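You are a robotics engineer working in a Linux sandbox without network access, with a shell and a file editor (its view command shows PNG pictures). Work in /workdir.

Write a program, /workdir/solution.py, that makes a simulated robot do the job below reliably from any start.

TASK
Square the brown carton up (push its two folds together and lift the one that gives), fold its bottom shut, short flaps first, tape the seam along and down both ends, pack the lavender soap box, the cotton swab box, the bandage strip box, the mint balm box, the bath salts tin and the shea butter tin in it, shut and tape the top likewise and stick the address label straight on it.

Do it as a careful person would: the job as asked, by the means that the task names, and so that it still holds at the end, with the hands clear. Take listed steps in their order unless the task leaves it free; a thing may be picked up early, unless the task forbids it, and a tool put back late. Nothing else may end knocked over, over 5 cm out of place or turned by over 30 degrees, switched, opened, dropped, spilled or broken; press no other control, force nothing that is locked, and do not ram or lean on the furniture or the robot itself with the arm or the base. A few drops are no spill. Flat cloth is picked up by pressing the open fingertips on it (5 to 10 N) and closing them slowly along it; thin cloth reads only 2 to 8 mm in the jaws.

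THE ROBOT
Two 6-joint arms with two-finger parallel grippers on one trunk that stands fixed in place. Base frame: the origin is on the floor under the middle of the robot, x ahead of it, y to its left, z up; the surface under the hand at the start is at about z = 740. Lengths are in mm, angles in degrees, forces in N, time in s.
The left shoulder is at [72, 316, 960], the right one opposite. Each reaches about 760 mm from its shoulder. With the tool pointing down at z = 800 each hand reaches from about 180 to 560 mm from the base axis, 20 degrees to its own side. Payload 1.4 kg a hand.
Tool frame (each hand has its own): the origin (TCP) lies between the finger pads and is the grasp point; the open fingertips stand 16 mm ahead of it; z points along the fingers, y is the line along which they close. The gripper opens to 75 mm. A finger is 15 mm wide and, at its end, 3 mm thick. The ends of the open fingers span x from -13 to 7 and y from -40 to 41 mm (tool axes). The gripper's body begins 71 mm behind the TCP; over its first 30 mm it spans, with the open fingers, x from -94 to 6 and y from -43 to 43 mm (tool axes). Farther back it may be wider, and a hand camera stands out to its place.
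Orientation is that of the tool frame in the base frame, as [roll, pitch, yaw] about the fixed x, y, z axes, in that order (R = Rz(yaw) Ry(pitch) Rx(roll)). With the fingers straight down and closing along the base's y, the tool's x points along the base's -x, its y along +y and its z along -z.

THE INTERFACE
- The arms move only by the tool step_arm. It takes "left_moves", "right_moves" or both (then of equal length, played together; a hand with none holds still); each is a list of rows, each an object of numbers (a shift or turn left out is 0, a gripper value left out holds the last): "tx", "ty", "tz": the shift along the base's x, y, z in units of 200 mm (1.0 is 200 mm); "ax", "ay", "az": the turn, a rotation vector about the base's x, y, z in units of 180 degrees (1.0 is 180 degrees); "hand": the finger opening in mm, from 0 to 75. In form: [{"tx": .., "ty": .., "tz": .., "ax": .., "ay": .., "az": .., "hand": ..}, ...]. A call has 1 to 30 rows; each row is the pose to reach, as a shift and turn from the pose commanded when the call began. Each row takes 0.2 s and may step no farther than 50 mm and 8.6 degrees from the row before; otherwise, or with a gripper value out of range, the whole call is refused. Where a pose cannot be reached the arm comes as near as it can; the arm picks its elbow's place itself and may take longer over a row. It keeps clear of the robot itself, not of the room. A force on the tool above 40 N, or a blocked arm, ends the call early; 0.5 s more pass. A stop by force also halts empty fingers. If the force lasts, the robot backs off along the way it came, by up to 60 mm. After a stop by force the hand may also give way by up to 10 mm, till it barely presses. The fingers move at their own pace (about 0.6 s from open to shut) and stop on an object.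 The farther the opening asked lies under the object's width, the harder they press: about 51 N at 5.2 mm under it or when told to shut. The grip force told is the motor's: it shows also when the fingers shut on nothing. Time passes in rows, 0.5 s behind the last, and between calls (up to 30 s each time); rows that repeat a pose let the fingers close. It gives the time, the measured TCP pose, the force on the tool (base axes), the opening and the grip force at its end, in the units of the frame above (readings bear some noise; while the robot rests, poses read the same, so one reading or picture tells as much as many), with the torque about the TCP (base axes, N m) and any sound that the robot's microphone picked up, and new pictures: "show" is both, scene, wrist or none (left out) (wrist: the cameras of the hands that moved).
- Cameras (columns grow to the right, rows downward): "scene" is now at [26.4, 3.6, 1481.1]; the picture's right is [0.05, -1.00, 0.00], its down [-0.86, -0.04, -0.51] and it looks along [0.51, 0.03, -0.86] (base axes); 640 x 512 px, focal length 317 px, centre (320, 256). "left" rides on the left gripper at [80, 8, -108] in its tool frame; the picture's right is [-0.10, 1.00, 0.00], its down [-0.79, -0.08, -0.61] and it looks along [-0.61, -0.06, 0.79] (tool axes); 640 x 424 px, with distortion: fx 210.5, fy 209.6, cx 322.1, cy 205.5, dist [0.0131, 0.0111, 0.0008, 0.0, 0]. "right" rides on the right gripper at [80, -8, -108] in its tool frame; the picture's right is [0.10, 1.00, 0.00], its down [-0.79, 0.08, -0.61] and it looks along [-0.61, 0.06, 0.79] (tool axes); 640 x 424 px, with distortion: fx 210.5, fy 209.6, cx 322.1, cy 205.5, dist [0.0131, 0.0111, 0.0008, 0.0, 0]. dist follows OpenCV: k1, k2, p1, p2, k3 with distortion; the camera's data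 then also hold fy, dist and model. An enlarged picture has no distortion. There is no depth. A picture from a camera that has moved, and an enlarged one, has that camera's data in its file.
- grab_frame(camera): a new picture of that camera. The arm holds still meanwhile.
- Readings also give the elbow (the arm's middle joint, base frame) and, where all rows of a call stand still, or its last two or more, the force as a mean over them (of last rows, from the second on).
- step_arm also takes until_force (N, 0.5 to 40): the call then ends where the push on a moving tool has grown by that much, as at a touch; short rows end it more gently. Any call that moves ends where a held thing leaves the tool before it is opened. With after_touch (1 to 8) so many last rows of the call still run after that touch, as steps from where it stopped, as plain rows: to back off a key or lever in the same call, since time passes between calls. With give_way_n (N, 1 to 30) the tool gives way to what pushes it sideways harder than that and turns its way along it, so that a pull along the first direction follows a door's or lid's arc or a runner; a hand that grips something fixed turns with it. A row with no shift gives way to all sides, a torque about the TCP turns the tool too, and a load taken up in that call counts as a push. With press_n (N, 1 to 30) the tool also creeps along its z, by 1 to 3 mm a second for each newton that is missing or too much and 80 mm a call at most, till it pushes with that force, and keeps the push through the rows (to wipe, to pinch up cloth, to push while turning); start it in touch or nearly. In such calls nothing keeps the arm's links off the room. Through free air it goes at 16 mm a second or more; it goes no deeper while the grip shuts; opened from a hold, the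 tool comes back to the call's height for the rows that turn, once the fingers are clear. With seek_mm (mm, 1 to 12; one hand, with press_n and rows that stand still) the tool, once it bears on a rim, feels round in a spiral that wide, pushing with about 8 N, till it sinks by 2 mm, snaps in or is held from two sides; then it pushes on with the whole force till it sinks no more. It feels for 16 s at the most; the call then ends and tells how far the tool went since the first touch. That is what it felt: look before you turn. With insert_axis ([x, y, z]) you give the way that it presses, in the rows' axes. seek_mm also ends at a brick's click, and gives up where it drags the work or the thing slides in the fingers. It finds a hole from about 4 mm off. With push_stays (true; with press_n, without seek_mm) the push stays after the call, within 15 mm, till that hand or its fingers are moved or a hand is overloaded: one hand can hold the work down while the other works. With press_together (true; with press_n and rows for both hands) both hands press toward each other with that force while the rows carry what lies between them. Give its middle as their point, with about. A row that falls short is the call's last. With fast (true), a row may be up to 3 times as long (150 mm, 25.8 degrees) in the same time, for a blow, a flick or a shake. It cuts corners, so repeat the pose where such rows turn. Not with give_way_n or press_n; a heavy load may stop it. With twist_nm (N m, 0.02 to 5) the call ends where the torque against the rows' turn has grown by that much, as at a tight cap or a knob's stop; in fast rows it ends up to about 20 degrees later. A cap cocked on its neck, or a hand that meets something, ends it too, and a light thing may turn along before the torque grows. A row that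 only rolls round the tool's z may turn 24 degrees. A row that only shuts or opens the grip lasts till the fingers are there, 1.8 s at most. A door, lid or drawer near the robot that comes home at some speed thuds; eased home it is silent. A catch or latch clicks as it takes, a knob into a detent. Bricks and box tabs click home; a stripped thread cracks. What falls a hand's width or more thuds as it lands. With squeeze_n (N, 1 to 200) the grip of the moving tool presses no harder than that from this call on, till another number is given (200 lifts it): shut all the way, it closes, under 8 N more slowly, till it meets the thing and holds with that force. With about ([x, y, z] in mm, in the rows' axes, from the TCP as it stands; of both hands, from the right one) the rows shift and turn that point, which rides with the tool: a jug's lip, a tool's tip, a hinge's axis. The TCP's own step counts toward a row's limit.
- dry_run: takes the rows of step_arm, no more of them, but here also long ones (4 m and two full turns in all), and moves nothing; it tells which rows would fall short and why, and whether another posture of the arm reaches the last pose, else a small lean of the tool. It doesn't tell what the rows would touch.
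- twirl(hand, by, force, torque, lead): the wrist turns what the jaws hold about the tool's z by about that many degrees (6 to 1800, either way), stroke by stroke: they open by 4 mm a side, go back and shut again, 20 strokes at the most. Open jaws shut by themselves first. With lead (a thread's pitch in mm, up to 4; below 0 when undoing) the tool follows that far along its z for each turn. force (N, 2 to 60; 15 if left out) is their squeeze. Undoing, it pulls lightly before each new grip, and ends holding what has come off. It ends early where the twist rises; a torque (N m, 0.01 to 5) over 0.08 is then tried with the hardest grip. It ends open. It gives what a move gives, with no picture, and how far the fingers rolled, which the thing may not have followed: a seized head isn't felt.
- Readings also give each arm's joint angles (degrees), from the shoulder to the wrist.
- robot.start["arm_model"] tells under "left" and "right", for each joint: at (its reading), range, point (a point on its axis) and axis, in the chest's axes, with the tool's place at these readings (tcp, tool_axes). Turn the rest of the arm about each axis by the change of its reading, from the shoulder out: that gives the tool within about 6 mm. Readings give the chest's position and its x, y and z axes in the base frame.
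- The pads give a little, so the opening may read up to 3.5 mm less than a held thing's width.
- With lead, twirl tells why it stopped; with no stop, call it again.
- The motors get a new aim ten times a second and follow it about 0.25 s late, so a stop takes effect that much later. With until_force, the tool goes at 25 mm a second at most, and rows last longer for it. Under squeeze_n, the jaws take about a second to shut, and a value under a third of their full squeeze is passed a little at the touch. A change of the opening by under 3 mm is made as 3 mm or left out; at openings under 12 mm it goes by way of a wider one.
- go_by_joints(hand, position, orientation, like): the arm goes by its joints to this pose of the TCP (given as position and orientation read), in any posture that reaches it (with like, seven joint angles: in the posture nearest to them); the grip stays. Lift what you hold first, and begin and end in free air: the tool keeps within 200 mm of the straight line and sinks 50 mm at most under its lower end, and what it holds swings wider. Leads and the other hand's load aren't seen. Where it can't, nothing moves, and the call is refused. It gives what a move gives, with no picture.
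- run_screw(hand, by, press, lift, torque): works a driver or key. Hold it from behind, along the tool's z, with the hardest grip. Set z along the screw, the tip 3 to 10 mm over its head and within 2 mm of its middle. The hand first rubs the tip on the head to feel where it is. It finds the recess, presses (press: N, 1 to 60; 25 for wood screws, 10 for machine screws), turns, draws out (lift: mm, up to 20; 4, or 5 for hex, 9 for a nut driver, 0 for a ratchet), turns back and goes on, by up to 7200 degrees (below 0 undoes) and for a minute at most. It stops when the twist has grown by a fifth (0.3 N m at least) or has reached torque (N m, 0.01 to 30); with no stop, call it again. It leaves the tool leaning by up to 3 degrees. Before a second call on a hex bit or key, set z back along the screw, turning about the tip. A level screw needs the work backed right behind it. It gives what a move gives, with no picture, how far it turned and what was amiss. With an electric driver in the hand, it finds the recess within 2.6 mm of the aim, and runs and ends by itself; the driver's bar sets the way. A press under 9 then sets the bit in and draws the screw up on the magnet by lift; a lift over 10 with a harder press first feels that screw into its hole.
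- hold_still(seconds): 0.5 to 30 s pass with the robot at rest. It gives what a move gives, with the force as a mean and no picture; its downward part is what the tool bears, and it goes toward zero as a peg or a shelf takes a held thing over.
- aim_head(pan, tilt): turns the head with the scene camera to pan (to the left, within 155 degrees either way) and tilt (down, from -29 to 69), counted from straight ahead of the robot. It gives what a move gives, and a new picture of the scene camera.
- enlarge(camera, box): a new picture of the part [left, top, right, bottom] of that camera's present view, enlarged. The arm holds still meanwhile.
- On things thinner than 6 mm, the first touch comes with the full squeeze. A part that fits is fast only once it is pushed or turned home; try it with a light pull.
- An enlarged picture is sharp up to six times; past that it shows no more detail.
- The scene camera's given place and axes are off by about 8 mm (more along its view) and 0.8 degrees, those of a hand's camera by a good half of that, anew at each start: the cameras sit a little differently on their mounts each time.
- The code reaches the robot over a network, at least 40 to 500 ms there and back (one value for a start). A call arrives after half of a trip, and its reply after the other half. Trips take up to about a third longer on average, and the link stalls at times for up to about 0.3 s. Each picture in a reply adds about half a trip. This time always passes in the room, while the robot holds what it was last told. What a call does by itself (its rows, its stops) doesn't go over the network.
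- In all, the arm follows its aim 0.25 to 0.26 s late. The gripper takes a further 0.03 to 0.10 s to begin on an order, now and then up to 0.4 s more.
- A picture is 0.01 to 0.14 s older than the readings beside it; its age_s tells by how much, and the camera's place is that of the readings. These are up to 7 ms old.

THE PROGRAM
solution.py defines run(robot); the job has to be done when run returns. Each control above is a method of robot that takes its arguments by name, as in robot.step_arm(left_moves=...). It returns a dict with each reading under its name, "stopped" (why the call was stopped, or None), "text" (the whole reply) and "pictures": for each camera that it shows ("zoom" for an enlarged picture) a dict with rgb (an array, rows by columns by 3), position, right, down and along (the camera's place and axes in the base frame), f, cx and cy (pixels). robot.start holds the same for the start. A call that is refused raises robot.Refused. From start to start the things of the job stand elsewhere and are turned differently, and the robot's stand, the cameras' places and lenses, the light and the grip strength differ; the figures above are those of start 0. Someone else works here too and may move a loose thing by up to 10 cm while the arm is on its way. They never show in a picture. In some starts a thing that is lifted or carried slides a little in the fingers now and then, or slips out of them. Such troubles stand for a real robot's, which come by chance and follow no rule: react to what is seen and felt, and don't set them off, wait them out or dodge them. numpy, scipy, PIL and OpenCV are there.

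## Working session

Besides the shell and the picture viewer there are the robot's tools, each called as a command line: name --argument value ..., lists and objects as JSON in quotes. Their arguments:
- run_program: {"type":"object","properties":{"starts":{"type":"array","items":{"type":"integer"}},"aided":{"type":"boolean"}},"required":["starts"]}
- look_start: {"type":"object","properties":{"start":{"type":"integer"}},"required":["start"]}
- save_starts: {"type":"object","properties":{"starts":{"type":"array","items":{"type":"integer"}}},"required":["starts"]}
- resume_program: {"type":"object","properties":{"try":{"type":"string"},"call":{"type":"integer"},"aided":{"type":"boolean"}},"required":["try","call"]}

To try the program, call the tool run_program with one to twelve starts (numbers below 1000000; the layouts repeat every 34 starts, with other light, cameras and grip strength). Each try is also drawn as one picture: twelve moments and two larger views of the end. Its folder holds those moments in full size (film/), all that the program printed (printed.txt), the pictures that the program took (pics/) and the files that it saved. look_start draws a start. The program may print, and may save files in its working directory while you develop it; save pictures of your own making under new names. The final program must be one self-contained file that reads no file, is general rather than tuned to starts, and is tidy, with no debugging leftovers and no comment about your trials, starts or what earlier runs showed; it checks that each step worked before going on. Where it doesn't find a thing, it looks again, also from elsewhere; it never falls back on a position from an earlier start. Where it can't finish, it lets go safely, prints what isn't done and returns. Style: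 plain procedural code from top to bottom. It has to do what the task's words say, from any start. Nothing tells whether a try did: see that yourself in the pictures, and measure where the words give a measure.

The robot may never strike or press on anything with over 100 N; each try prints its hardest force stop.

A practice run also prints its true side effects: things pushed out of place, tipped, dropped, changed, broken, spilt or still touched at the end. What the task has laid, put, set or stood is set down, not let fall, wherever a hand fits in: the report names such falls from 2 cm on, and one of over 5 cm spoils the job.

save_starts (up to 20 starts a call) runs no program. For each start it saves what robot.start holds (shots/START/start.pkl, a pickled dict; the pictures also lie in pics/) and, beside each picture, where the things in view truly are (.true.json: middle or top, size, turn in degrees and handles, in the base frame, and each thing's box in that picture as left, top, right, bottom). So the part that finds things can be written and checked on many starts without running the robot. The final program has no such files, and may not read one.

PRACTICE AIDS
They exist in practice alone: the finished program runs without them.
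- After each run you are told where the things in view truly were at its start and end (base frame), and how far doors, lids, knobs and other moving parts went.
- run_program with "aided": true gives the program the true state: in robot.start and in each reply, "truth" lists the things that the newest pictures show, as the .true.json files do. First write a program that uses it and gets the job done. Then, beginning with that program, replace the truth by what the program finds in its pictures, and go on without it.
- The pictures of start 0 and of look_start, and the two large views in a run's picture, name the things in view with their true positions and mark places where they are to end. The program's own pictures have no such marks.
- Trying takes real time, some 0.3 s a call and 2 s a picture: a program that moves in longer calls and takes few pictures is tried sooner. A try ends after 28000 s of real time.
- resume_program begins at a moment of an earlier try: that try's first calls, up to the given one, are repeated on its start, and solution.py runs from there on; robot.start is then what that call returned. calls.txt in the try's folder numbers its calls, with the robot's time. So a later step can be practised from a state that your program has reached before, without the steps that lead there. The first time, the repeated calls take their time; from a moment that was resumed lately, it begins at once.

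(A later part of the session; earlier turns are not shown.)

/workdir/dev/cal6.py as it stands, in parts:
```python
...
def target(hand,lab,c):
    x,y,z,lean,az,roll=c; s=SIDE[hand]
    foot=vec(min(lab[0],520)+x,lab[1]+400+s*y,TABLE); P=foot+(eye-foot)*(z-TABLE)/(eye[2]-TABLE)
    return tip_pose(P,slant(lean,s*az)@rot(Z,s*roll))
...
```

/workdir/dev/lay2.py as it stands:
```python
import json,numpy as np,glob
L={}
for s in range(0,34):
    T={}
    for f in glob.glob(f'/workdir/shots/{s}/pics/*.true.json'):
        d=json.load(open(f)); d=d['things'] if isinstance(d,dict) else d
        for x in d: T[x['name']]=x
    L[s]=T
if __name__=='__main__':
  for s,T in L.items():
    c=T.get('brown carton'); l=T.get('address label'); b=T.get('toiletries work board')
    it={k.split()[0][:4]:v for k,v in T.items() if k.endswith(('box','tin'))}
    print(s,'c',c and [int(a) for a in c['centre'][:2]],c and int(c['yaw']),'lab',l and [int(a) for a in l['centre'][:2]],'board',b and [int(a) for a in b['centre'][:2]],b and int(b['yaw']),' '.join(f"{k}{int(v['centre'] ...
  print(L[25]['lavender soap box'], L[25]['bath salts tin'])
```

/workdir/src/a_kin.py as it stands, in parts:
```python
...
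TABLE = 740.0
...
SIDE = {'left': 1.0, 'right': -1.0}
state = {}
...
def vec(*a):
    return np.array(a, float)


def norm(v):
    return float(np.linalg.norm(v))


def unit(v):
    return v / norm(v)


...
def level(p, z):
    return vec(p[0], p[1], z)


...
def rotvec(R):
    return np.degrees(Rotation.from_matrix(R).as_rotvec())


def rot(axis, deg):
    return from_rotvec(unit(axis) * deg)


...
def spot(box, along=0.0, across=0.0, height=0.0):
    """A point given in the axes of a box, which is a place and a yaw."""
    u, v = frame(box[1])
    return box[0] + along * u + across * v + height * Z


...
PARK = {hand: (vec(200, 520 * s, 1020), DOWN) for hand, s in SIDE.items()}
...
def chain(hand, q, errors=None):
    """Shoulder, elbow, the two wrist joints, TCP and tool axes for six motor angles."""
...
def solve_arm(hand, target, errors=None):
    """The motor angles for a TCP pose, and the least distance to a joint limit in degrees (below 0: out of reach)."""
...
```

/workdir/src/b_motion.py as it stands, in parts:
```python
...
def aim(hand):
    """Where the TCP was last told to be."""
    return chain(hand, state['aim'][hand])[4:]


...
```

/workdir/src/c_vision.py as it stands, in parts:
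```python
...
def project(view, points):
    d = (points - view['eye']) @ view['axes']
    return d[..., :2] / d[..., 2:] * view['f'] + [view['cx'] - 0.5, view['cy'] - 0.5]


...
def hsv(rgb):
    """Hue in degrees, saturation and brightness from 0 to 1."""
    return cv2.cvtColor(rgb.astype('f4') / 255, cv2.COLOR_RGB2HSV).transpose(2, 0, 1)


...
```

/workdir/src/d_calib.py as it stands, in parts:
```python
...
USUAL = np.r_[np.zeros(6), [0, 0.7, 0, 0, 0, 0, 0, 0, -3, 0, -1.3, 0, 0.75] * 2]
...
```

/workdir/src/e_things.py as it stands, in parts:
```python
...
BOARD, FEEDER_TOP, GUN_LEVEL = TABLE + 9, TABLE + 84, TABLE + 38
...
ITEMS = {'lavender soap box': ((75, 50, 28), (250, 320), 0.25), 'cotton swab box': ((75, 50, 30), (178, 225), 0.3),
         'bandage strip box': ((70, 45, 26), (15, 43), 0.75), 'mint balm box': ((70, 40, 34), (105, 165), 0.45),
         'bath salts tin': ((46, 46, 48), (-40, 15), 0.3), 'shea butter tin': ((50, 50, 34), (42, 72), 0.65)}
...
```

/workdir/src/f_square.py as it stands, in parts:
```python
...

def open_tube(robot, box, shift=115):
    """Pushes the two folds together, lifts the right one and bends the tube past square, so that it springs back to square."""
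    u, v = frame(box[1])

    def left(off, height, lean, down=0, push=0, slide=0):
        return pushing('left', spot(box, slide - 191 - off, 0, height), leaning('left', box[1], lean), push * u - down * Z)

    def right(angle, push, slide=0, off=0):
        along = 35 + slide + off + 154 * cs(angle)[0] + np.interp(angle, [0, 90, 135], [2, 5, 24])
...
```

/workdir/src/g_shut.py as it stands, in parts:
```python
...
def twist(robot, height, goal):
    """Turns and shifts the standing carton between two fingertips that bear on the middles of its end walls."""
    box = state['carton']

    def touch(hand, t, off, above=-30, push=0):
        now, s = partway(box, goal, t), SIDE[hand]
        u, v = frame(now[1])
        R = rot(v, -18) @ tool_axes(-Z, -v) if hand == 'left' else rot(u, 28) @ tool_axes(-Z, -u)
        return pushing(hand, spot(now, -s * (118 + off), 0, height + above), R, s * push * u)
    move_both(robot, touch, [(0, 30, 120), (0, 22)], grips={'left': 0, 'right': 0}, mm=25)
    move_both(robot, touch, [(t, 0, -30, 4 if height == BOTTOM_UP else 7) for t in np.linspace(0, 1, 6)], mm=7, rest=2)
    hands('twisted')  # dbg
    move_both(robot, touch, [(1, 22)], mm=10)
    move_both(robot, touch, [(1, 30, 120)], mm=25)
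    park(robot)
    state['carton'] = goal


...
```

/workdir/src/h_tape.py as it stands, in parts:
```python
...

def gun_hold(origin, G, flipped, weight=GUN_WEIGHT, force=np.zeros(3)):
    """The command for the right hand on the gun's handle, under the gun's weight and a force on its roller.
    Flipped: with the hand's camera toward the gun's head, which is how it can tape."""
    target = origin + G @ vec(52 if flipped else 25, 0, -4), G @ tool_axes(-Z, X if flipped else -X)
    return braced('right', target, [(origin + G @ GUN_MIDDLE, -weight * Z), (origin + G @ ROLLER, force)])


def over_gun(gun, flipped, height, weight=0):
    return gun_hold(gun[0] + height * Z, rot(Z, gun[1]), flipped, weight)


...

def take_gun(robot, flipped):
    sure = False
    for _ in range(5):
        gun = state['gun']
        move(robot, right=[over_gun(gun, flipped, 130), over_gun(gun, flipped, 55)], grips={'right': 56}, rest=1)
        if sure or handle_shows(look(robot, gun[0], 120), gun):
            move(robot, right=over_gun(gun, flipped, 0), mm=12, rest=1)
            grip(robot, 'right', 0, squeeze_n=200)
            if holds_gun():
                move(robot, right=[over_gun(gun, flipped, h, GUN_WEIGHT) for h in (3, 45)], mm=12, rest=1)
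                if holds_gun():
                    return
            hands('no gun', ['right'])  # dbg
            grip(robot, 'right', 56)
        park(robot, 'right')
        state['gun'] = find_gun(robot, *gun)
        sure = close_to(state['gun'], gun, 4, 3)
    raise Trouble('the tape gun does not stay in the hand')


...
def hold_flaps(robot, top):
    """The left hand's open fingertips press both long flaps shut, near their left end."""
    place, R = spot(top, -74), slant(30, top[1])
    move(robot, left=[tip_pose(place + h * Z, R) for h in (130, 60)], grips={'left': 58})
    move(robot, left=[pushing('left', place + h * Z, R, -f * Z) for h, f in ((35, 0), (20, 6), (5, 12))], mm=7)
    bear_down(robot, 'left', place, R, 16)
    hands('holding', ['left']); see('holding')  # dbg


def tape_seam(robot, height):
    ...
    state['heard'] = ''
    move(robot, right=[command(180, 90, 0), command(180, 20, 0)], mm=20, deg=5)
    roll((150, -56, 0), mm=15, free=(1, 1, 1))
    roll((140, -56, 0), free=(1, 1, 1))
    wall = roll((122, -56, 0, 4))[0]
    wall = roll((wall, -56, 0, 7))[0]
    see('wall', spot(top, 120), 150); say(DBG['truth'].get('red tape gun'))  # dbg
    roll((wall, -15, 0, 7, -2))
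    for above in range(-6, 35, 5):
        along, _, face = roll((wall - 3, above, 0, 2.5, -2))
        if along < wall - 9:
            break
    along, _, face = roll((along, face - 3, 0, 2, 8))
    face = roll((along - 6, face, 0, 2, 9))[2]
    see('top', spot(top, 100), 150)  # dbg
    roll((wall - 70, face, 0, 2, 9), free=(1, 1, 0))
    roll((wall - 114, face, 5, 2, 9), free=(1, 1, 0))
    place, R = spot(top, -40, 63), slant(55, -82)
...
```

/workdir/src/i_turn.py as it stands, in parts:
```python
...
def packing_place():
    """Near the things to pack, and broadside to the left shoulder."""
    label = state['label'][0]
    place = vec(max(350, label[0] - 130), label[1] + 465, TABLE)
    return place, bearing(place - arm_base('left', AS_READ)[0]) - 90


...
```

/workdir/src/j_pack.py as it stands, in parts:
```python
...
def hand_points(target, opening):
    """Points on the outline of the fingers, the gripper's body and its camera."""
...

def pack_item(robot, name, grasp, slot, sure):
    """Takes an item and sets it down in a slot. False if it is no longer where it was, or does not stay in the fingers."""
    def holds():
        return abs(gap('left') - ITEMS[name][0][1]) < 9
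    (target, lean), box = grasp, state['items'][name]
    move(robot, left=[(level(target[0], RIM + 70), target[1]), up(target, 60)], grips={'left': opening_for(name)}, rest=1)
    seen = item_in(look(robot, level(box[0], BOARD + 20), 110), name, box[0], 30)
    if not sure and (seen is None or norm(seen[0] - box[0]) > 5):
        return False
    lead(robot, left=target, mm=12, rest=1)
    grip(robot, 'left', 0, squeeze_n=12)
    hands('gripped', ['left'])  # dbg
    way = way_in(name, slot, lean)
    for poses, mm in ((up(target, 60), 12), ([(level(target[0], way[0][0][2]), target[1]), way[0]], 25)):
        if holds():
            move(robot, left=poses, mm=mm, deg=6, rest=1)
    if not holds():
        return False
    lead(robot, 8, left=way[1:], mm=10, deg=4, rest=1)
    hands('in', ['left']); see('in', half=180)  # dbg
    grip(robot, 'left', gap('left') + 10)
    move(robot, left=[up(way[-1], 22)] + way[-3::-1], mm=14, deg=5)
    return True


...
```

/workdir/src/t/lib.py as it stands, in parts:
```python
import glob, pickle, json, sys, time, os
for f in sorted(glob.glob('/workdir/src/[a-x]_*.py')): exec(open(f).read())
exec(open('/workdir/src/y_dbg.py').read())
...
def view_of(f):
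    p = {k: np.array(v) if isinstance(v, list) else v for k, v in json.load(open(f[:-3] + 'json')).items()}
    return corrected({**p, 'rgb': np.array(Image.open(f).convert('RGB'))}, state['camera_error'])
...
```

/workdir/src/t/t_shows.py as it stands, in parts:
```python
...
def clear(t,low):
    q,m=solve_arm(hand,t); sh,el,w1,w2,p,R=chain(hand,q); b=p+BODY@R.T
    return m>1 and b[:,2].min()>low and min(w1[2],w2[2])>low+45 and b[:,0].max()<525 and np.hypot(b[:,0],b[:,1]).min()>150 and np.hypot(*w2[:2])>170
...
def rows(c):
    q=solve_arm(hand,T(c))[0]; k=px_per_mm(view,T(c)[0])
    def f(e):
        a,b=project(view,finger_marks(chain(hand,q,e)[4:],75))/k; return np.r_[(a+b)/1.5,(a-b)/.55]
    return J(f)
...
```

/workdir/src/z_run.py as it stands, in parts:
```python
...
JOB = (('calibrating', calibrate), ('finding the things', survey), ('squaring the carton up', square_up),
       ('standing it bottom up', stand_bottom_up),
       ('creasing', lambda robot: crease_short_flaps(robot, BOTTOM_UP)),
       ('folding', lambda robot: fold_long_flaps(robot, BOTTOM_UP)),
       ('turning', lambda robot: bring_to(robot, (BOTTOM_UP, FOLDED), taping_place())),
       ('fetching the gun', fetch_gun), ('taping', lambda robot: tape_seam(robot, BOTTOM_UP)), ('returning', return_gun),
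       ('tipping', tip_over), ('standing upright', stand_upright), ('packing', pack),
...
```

```bash
cd /workdir/src; cat > t/fake.py <<'EOF'
"""fake.py LAYOUTS [first-last stage] : kinematic dry run with reach and collision report"""
import sys, glob, inspect, collections
src=''.join(open(f).read() for f in sorted(glob.glob('/workdir/src/[a-x]_*.py')))+open('/workdir/src/z_run.py').read()
src=''.join(l for l in src.splitlines(True) if not l.rstrip().endswith('# dbg')).replace('range(-6, 35, 5)','(12,)').replace('wall - 3, above','wall - 14, above')
exec(src)
import json
exec(open('/workdir/dev/lay2.py').read().split("if __name__")[0]); TRUTH=L
W={}; REP={}
_braced=braced; _eased=eased
def where():
    f=inspect.currentframe().f_back; names=[]
    while f:
        if f.f_code.co_name not in ('play','move','move_both','lead','eased','braced','pushing','note','grip','<genexpr>','<lambda>','<module>','go','roll','bear_down','gun_hold','over_gun','command'): 
            return f"{W['stage']}:{f.f_code.co_name}:{src.splitlines()[f.f_lineno-1].strip()[12:72]}"
        f=f.f_back
def note(kind,val):
    k=(where(),kind); REP.setdefault(k,{}); REP[k][W['n']]=min(REP[k].get(W['n'],1e9),val)
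def braced(hand,target,loads):
    c=_braced(hand,target,loads); return _eased(hand,target)
def eased(hand,target,spare=1.5):
    e=_eased(hand,target,spare)
    if spare>1.2:
        d=norm(rotvec(e[1]@target[1].T))
        if d>4: note('eased '+hand[0],-d)
    return e
def seg(a,b,r,n): return [(*(a+(b-a)*t),r) for t in np.linspace(0,1,n)]
def spheres(hand,q):
    sh,el,w1,w2,p,R=chain(hand,q); T=lambda *a:p+R@vec(*a)
    S=seg(sh,el,45,6)+seg(el,w1,44,8)+seg(w1,w2,38,3)+seg(w2,T(-43,0,-100),32,3)
    S+=[(*T(x,y,-82),24) for x in (-75,-45,-15) for y in (-22,22)]+[(*T(80,0,-108),17),(*T(0,0,8),9),(*T(-12,0,-18),17),(*T(-25,0,-45),26)]
    ax=np.cross(unit(w2-w1),np.cross(Z,unit(level(w2-sh,0))))
    return np.array(S),np.array(seg(el,w1,40,6)+seg(w1,w2,34,2)+seg(w2,w2-62*ax,30,3))
def boxd(P,r,place,yaw,size,top):
    b=np.abs((P-level(place,0))@rot(Z,yaw))-vec(size[0]/2,size[1]/2,top)
    return (np.linalg.norm(np.maximum(b,0),axis=1)+np.minimum(b.max(1),0)-r).min()
def check():
    S={h:spheres(h,state['aim'][h]) for h in SIDE}
    a,b=S['left'][0],S['right'][0]
    d=(np.linalg.norm(a[:,None,:3]-b[None,:,:3],axis=2)-a[:,3:]-b[None,:,3]).min()
    if d<8: note('arms',d)
    lab,ly=state['label']
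    for h in SIDE:
        P=hand_points(aim(h),W['gap'][h]); r=np.r_[np.zeros(len(P)),S[h][1][:,3]]; P=np.vstack([P,S[h][1][:,:3]])
        fn=where().split(':')[1]
        obs={'feeder':(spot(state['label'],26),ly,(118,120),824),'label':(lab,ly,(114,76),825),'card':(spot(state['label'],170,500),ly,(60,400),1040)}
        if 'label' in W['stage']: del obs['label']
        if not(h=='right' and W['stage'].split()[1] in('fetching','taping','returning')):
            g=state['gun']; obs.update(handle=(spot(g,2),g[1],(125,22),795),roll=(spot(g,129,27),g[1]+45,(96,96),803),head=(spot(g,205,-10),g[1],(90,70),803))
        if 'packing' not in W['stage']:
            for n,bx in W['items'].items(): obs['item']=min([obs.get('item'),(bx[0],bx[1],ITEMS[n][0],BOARD+ITEMS[n][0][2])],key=lambda o:1e9 if o is None else boxd(P,r,*o))
        for n,o in obs.items():
            d=boxd(P,r,*o)
            if d<6: note(h[0]+' '+n,d)
        d=(P[:,2]-r).min()-TABLE
        if d<4 and fn not in('open_tube',): note(h[0]+' table',d)
def play(robot,rows,grips=None,**o):
    for h,g in (grips or {}).items(): W['gap'][h]=g if g else (22 if 'take_gun' in where() else W.get('w',0) if 'pack_item' in where() else 0)
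    for i in range(len(next(iter(rows.values())))):
        for h in rows:
            q,m=solve_arm(h,rows[h][i]); state['aim'][h]=q
            if m<0: note('reach '+h[0],m)
        if i%2: check()
        W['t']+=.2
    W['t']+=.8
def motor_angles(h): return state['aim'][h]
def gap(h): return W['gap'][h]
def wait(r,s): W['t']+=s
look=look_wide=lambda *a:None
def find_carton(r,*a): return state['carton']
def carton_in(v,s,b,*a): return b,.7
def find_gun(r,p,y): return p,y
handle_shows=lambda *a:True
def find_item(r,name,near,half): return W['items'][name] if half>200 else (level(near,0),W['items'][name][1])
def item_in(v,name,c,*a): W['w']=ITEMS[name][0][1]; W['order'].append(name[:4]); return c,0
_draw=draw_near
def draw_near(r,name,places):
    ok=_draw(r,name,places)
    if ok: W['order'].append('DRAW-'+name[:4])
    return ok
exec(open('/workdir/src/t/fake_extra.py').read())
lo,hi=map(int,(sys.argv[2] if len(sys.argv)>2 else '2-99').split('-'))
for n in (range(34) if sys.argv[1]=='all' else map(int,sys.argv[1].split(','))):
    T=TRUTH[n]; l=T['address label']; lab=vec(*l['centre']),l['yaw']+90
    state.clear(); state.update(errors={h:USUAL[6:19] for h in SIDE},heard='snap',label=lab,gun=(level(spot(lab,-120,109),GUN_LEVEL),lab[1]))
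    state['aim']={h:solve_arm(h,PARK[h])[0] for h in SIDE}
    c=T.get('brown carton'); state['carton']=(level(spot((vec(*c['centre']),c['yaw']),77),TABLE),c['yaw']) if c else (level(lab[0]+vec(-60,400,0),TABLE),-90)
    W.update(n=n,gap={'left':0,'right':0},t=0,order=[],items={k:(level(T[k]['centre'],0),T[k]['yaw']) for k in ITEMS})
    for i,(name,step) in enumerate(JOB):
        W['stage']=f'{i:02d} {name}'
        if name=='packing' and i==lo: state['carton']=packing_place()
        if i==lo and i>12: state['carton']=packing_place(); W['items']={}
        if lo<=i<=hi:
            try: step(None)
            except Trouble as e: print(n,name,'TROUBLE',e)
        if name=='packing':
            W['items']={}
            if lo<=i<=hi and W['order']!=[k[:4] for k in ITEMS]: print(n,*W['order'])
print('t',W['t'])
for (w,kind),r in sorted(REP.items()):
    worst=sorted(r,key=r.get)
    print(f"{w[:2]}{w[w.index(':'):]:74.74} {kind:9} n={len(r):2}",' '.join(f'{k}:{r[k]:.0f}' for k in worst[:5]))
EOF
touch t/fake_extra.py; time python3 t/fake.py 25,26,28,12,13,22,33,9 2-11
```

```text
t 414.5999999999909
02:check:                                                                    r roll    n= 7 25:-7 13:-7 22:-6 12:-5 33:-1
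02:check:, deg):                                                             l table   n= 8 26:-3 12:-3 9:-3 22:-3 28:-3
02:check:, deg):                                                             r table   n= 8 33:2 25:2 13:2 28:2 9:2
02:left:ng('left', spot(box, slide - 191 - off, 0, height), leaning(         eased l   n= 2 26:-8 12:-4
02:open_tube:left=[left(40, 30, 55, slide=shift), left(110, 200, 40, slid    eased r   n= 7 33:-15 28:-14 26:-12 9:-11 12:-11
02:park:**{hand: [up(aim(hand), max(0, 1020 - aim(hand)[0][2])), PAR         eased l   n= 6 26:-11 12:-10 9:-10 28:-6 22:-5
02:park:**{hand: [up(aim(hand), max(0, 1020 - aim(hand)[0][2])), PAR         eased r   n= 2 26:-5 33:-5
02:right:ng('right', spot(box, along, 0, height), leaning('right', bo        eased r   n= 1 26:-5
03:stand_up:left=[hold(0, 0, 24, 70, 70), hold(0, 0, 14, 55, 4)], grips=     eased l   n= 2 26:-6 22:-4
04:crease_short_flaps:**{hand: [push(hand, angle) for angle in (100, 70, 40) eased r   n= 5 28:-8 26:-6 12:-5 33:-5 9:-5
04:crease_short_flaps:**{hand: [up(push(hand, -25), 60), push(hand, -20)] fo eased r   n= 5 28:-9 9:-6 33:-6 12:-6 26:-5
05:fold_long_flaps:right=[press(160), press(100)], left=[flap(near, 0, 90, - eased r   n= 8 28:-24 26:-22 12:-20 33:-18 9:-18
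05:fold_long_flaps:right=press(100, 0, 35), left=up(flap(far, 60, 70), 80),  eased r   n= 5 28:-10 26:-8 33:-6 9:-6 12:-5
05:fold_long_flaps:right=press(25), left=flap(near, 0), mm=12, rest=1)       eased r   n= 1 28:-5
05:fold_long_flaps:right=press(70, 0, 35), grips={'right': 44}, rest=1)      eased r   n= 1 28:-6
05:fold_long_flaps:right=press(75), mm=12)                                   eased r   n= 5 28:-11 26:-10 12:-6 33:-5 9:-4
06:check:                                                                    r card    n= 2 25:-26 13:-26
06:touch:ng(hand, spot(now, -s * (118 + off), 0, height + above), R,         eased r   n= 7 26:-22 28:-18 12:-17 33:-14 9:-14
07:check:                                                                    r feeder  n= 8 25:4 13:4 33:4 28:4 9:4
07:park:**{hand: [up(aim(hand), max(0, 1020 - aim(hand)[0][2])), PAR         eased r   n= 1 28:-5
08:check:                                                                    r card    n= 2 25:-5 13:-5
09:check:                                                                    r feeder  n= 8 25:4 13:4 33:4 28:4 9:4
09:park:**{hand: [up(aim(hand), max(0, 1020 - aim(hand)[0][2])), PAR         eased r   n= 4 28:-15 26:-12 9:-11 33:-8
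10:check:                                                                    l card    n= 2 25:-3 13:-3
10:check:                                                                    l item    n= 4 13:-19 28:-4 25:2 33:4
10:check:                                                                    r card    n= 2 25:-27 13:-27
10:check:                                                                    r feeder  n= 1 12:3
10:check:                                                                    r handle  n= 6 28:-16 9:1 26:1 33:3 25:6
10:check:                                                                    r label   n= 2 12:-16 22:-2
10:check:                                                                    r roll    n= 5 25:-21 13:-21 12:-8 22:-7 26:1
10:park:**{hand: [up(aim(hand), max(0, 1020 - aim(hand)[0][2])), PAR         reach l   n= 8 25:-32 13:-32 33:-32 28:-22 26:-16
10:park:**{hand: [up(aim(hand), max(0, 1020 - aim(hand)[0][2])), PAR         reach r   n= 8 26:-46 12:-42 9:-28 22:-26 28:-17
10:tip_over:bot, squeeze, [(1, 3, -3, 8)], mm=5, rest=2)                     reach r   n= 1 26:-8
10:tip_over:bot, squeeze, [(1, 6, -3), (1, 30)], mm=8)                       reach r   n= 2 26:-22 12:-3
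10:tip_over:bot, squeeze, [(1, 60, 110)])                                    reach l   n= 8 25:-24 13:-24 33:-24 28:-15 22:-4
10:tip_over:bot, squeeze, [(1, 60, 110)])                                    reach r   n= 8 26:-42 12:-31 9:-21 22:-19 28:-9
10:tip_over:bot, squeeze, [(t, 3, 16, 8) for t in np.linspace(0, 1, 13)]     reach r   n= 1 26:-8
10:touch:ng(hand, spot(now, -s * (118 + off), 0, height + above), R,         eased l   n= 8 28:-21 33:-16 9:-16 12:-14 25:-11
10:touch:ng(hand, spot(now, -s * (118 + off), 0, height + above), R,         eased r   n= 7 26:-22 28:-18 12:-17 33:-14 9:-14
11:park:**{hand: [up(aim(hand), max(0, 1020 - aim(hand)[0][2])), PAR         eased l   n= 8 12:-52 22:-12 26:-11 9:-10 33:-10
11:park:**{hand: [up(aim(hand), max(0, 1020 - aim(hand)[0][2])), PAR         eased r   n= 1 22:-4
11:stand_up:left=[hold(0, 0, 24, 70, 70), hold(0, 0, 14, 55, 4)], grips=     eased l   n= 4 26:-14 12:-12 9:-9 22:-8
11:stand_up:left=hold(1, 90, 86, 0, -5), mm=6, rest=1)                       eased l   n= 1 28:-14
11:stand_up:left=hold(1, 90, 86, 70), mm=15)                                 eased l   n= 4 28:-22 9:-13 26:-10 33:-9
11:stand_up:left=way, mm=15, deg=4)                                          eased l   n= 2 28:-13 26:-5
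real	0m29.308s
user	0m29.334s
sys	0m0.100s
```

```bash
cd /workdir/src; cat > t/card.py <<'EOF'
exec(open('/workdir/src/t/lib.py').read())
exec(open('/workdir/dev/lay2.py').read().split("if __name__")[0])
for n in range(34):
    f=f'/workdir/shots/{n}/pics/000_scene.png'; state['camera_error']=np.zeros(6); v=view_of(f)
    h,s,b=hsv(v['rgb']); lab=vec(*L[n]['address label']['centre'])
    m=((s<0.16)&(b>0.6)).astype('u1'); m=cv2.morphologyEx(m,cv2.MORPH_CLOSE,np.ones((3,3)))
    # columns across the corridor: lowest white pixel beyond label.x+60
    out=[]
    for dy in (200,250,300,400,500,600,650,700,750):
        xs=np.arange(60,420,3); P=np.array([level(lab+vec(x,dy,0),TABLE) for x in xs]); px=project(v,P).round().astype(int)
        w=[m[a[1],a[0]] if 0<=a[0]<640 and 0<=a[1]<512 else 0 for a in px]
        i=next((i for i in range(len(w)-3) if all(w[i:i+3])),None); out.append('  - ' if i is None else f'{xs[i]:4}')
    print(n,lab[:2],*out)
EOF
python3 t/card.py | awk 'NR<=34'
```

```text
0 [ 480. -398.]   78  108  129  183  102  177  171   60   72
1 [ 530. -398.]   60   60   60   78  255  213  357   -    81
2 [ 430. -448.]  111  150  174  222  216  237   -    -    - 
3 [ 464. -433.]   60   60   60   87  174   -    -    -    - 
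4 [ 530. -498.]   60   60   60   60  396  306  174  396   - 
5 [ 466. -440.]  138  156  180   -   297   -    -    -    - 
6 [ 430. -448.]  126  159  183  216   -   234   -    -    - 
7 [ 530. -448.]   60   60   87  114  360  351  261   -    - 
8 [ 480. -398.]  105  132  150   -   255  285  387   -    - 
9 [ 568. -371.]   60   60   60   93  297  351  189   -   198
10 [ 469. -420.]  147  171  144   -   162  168  174  195   - 
11 [ 561. -426.]   60   60   60  210  159   -    -    -    - 
12 [ 480. -348.]  105  129  144  339  249  186  243  402   - 
13 [ 430. -498.]   72  105  129   -    -    -    -    -    - 
14 [ 565. -434.]   63   78   96  240  189  228  228  312   - 
15 [ 418. -492.]  114  141  165   -   171   -    -    90   63
16 [ 512. -378.]   81  102  117   -    -   222  300  213   - 
17 [ 464. -390.]   84  114  144  225   -    -    -    -    - 
18 [ 465. -442.]  132  153  168   -   396  261   -    -    - 
19 [ 411. -474.]   66   96  129  165  387  378  270  270   - 
20 [ 515. -350.]   60   60   60   78   -   339  357  315   - 
21 [ 515. -330.]   78   96  120   -   345  276  273   60   - 
22 [ 414. -377.]  180  213  228  285   -   312  327   -   132
23 [ 480. -348.]   78  111  129   -   141  141  249   -    - 
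24 [ 462. -427.]   63   90  114  312  336  294  300   90   69
25 [ 430. -498.]  189  207   -   192  174  162  153  159  345
26 [ 566. -317.]   60   60   60  303  264  303   -    -   225
27 [ 520. -426.]   84   96  405  306  258  228  222  327   63
28 [ 593. -451.]   60   60   60  198  216  222  234  243   - 
29 [ 580. -398.]   60   60   60  225  228  210  216   87   72
30 [ 480. -498.]  150  150   -   156  150  150   -    -   156
31 [ 565. -426.]   60   60   60  315  105  183  192  369  105
32 [ 464. -380.]   93  123  150  255  387  273   -    -    - 
33 [ 530. -498.]  105  141  159   -   363  189   -    60  138
```

```bash
cd /workdir; ls src src/t; wc -l src/*.py
```

```text
src:
a_kin.py
b_motion.py
c_vision.py
d_calib.py
e_things.py
f_square.py
g_shut.py
h_tape.py
i_turn.py
j_pack.py
mk.py
t
y_dbg.py
z_run.py

src/t:
c1.py
c2.py
c3.py
card.py
fake.py
fake_extra.py
items.py
lib.py
t_col.py
t_find.py
t_shows.py
t_table.py
v.py
  189 src/a_kin.py
  134 src/b_motion.py
  107 src/c_vision.py
  103 src/d_calib.py
  139 src/e_things.py
  116 src/f_square.py
  109 src/g_shut.py
  145 src/h_tape.py
   67 src/i_turn.py
  152 src/j_pack.py
   26 src/mk.py
  127 src/y_dbg.py
   37 src/z_run.py
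 1451 total
```

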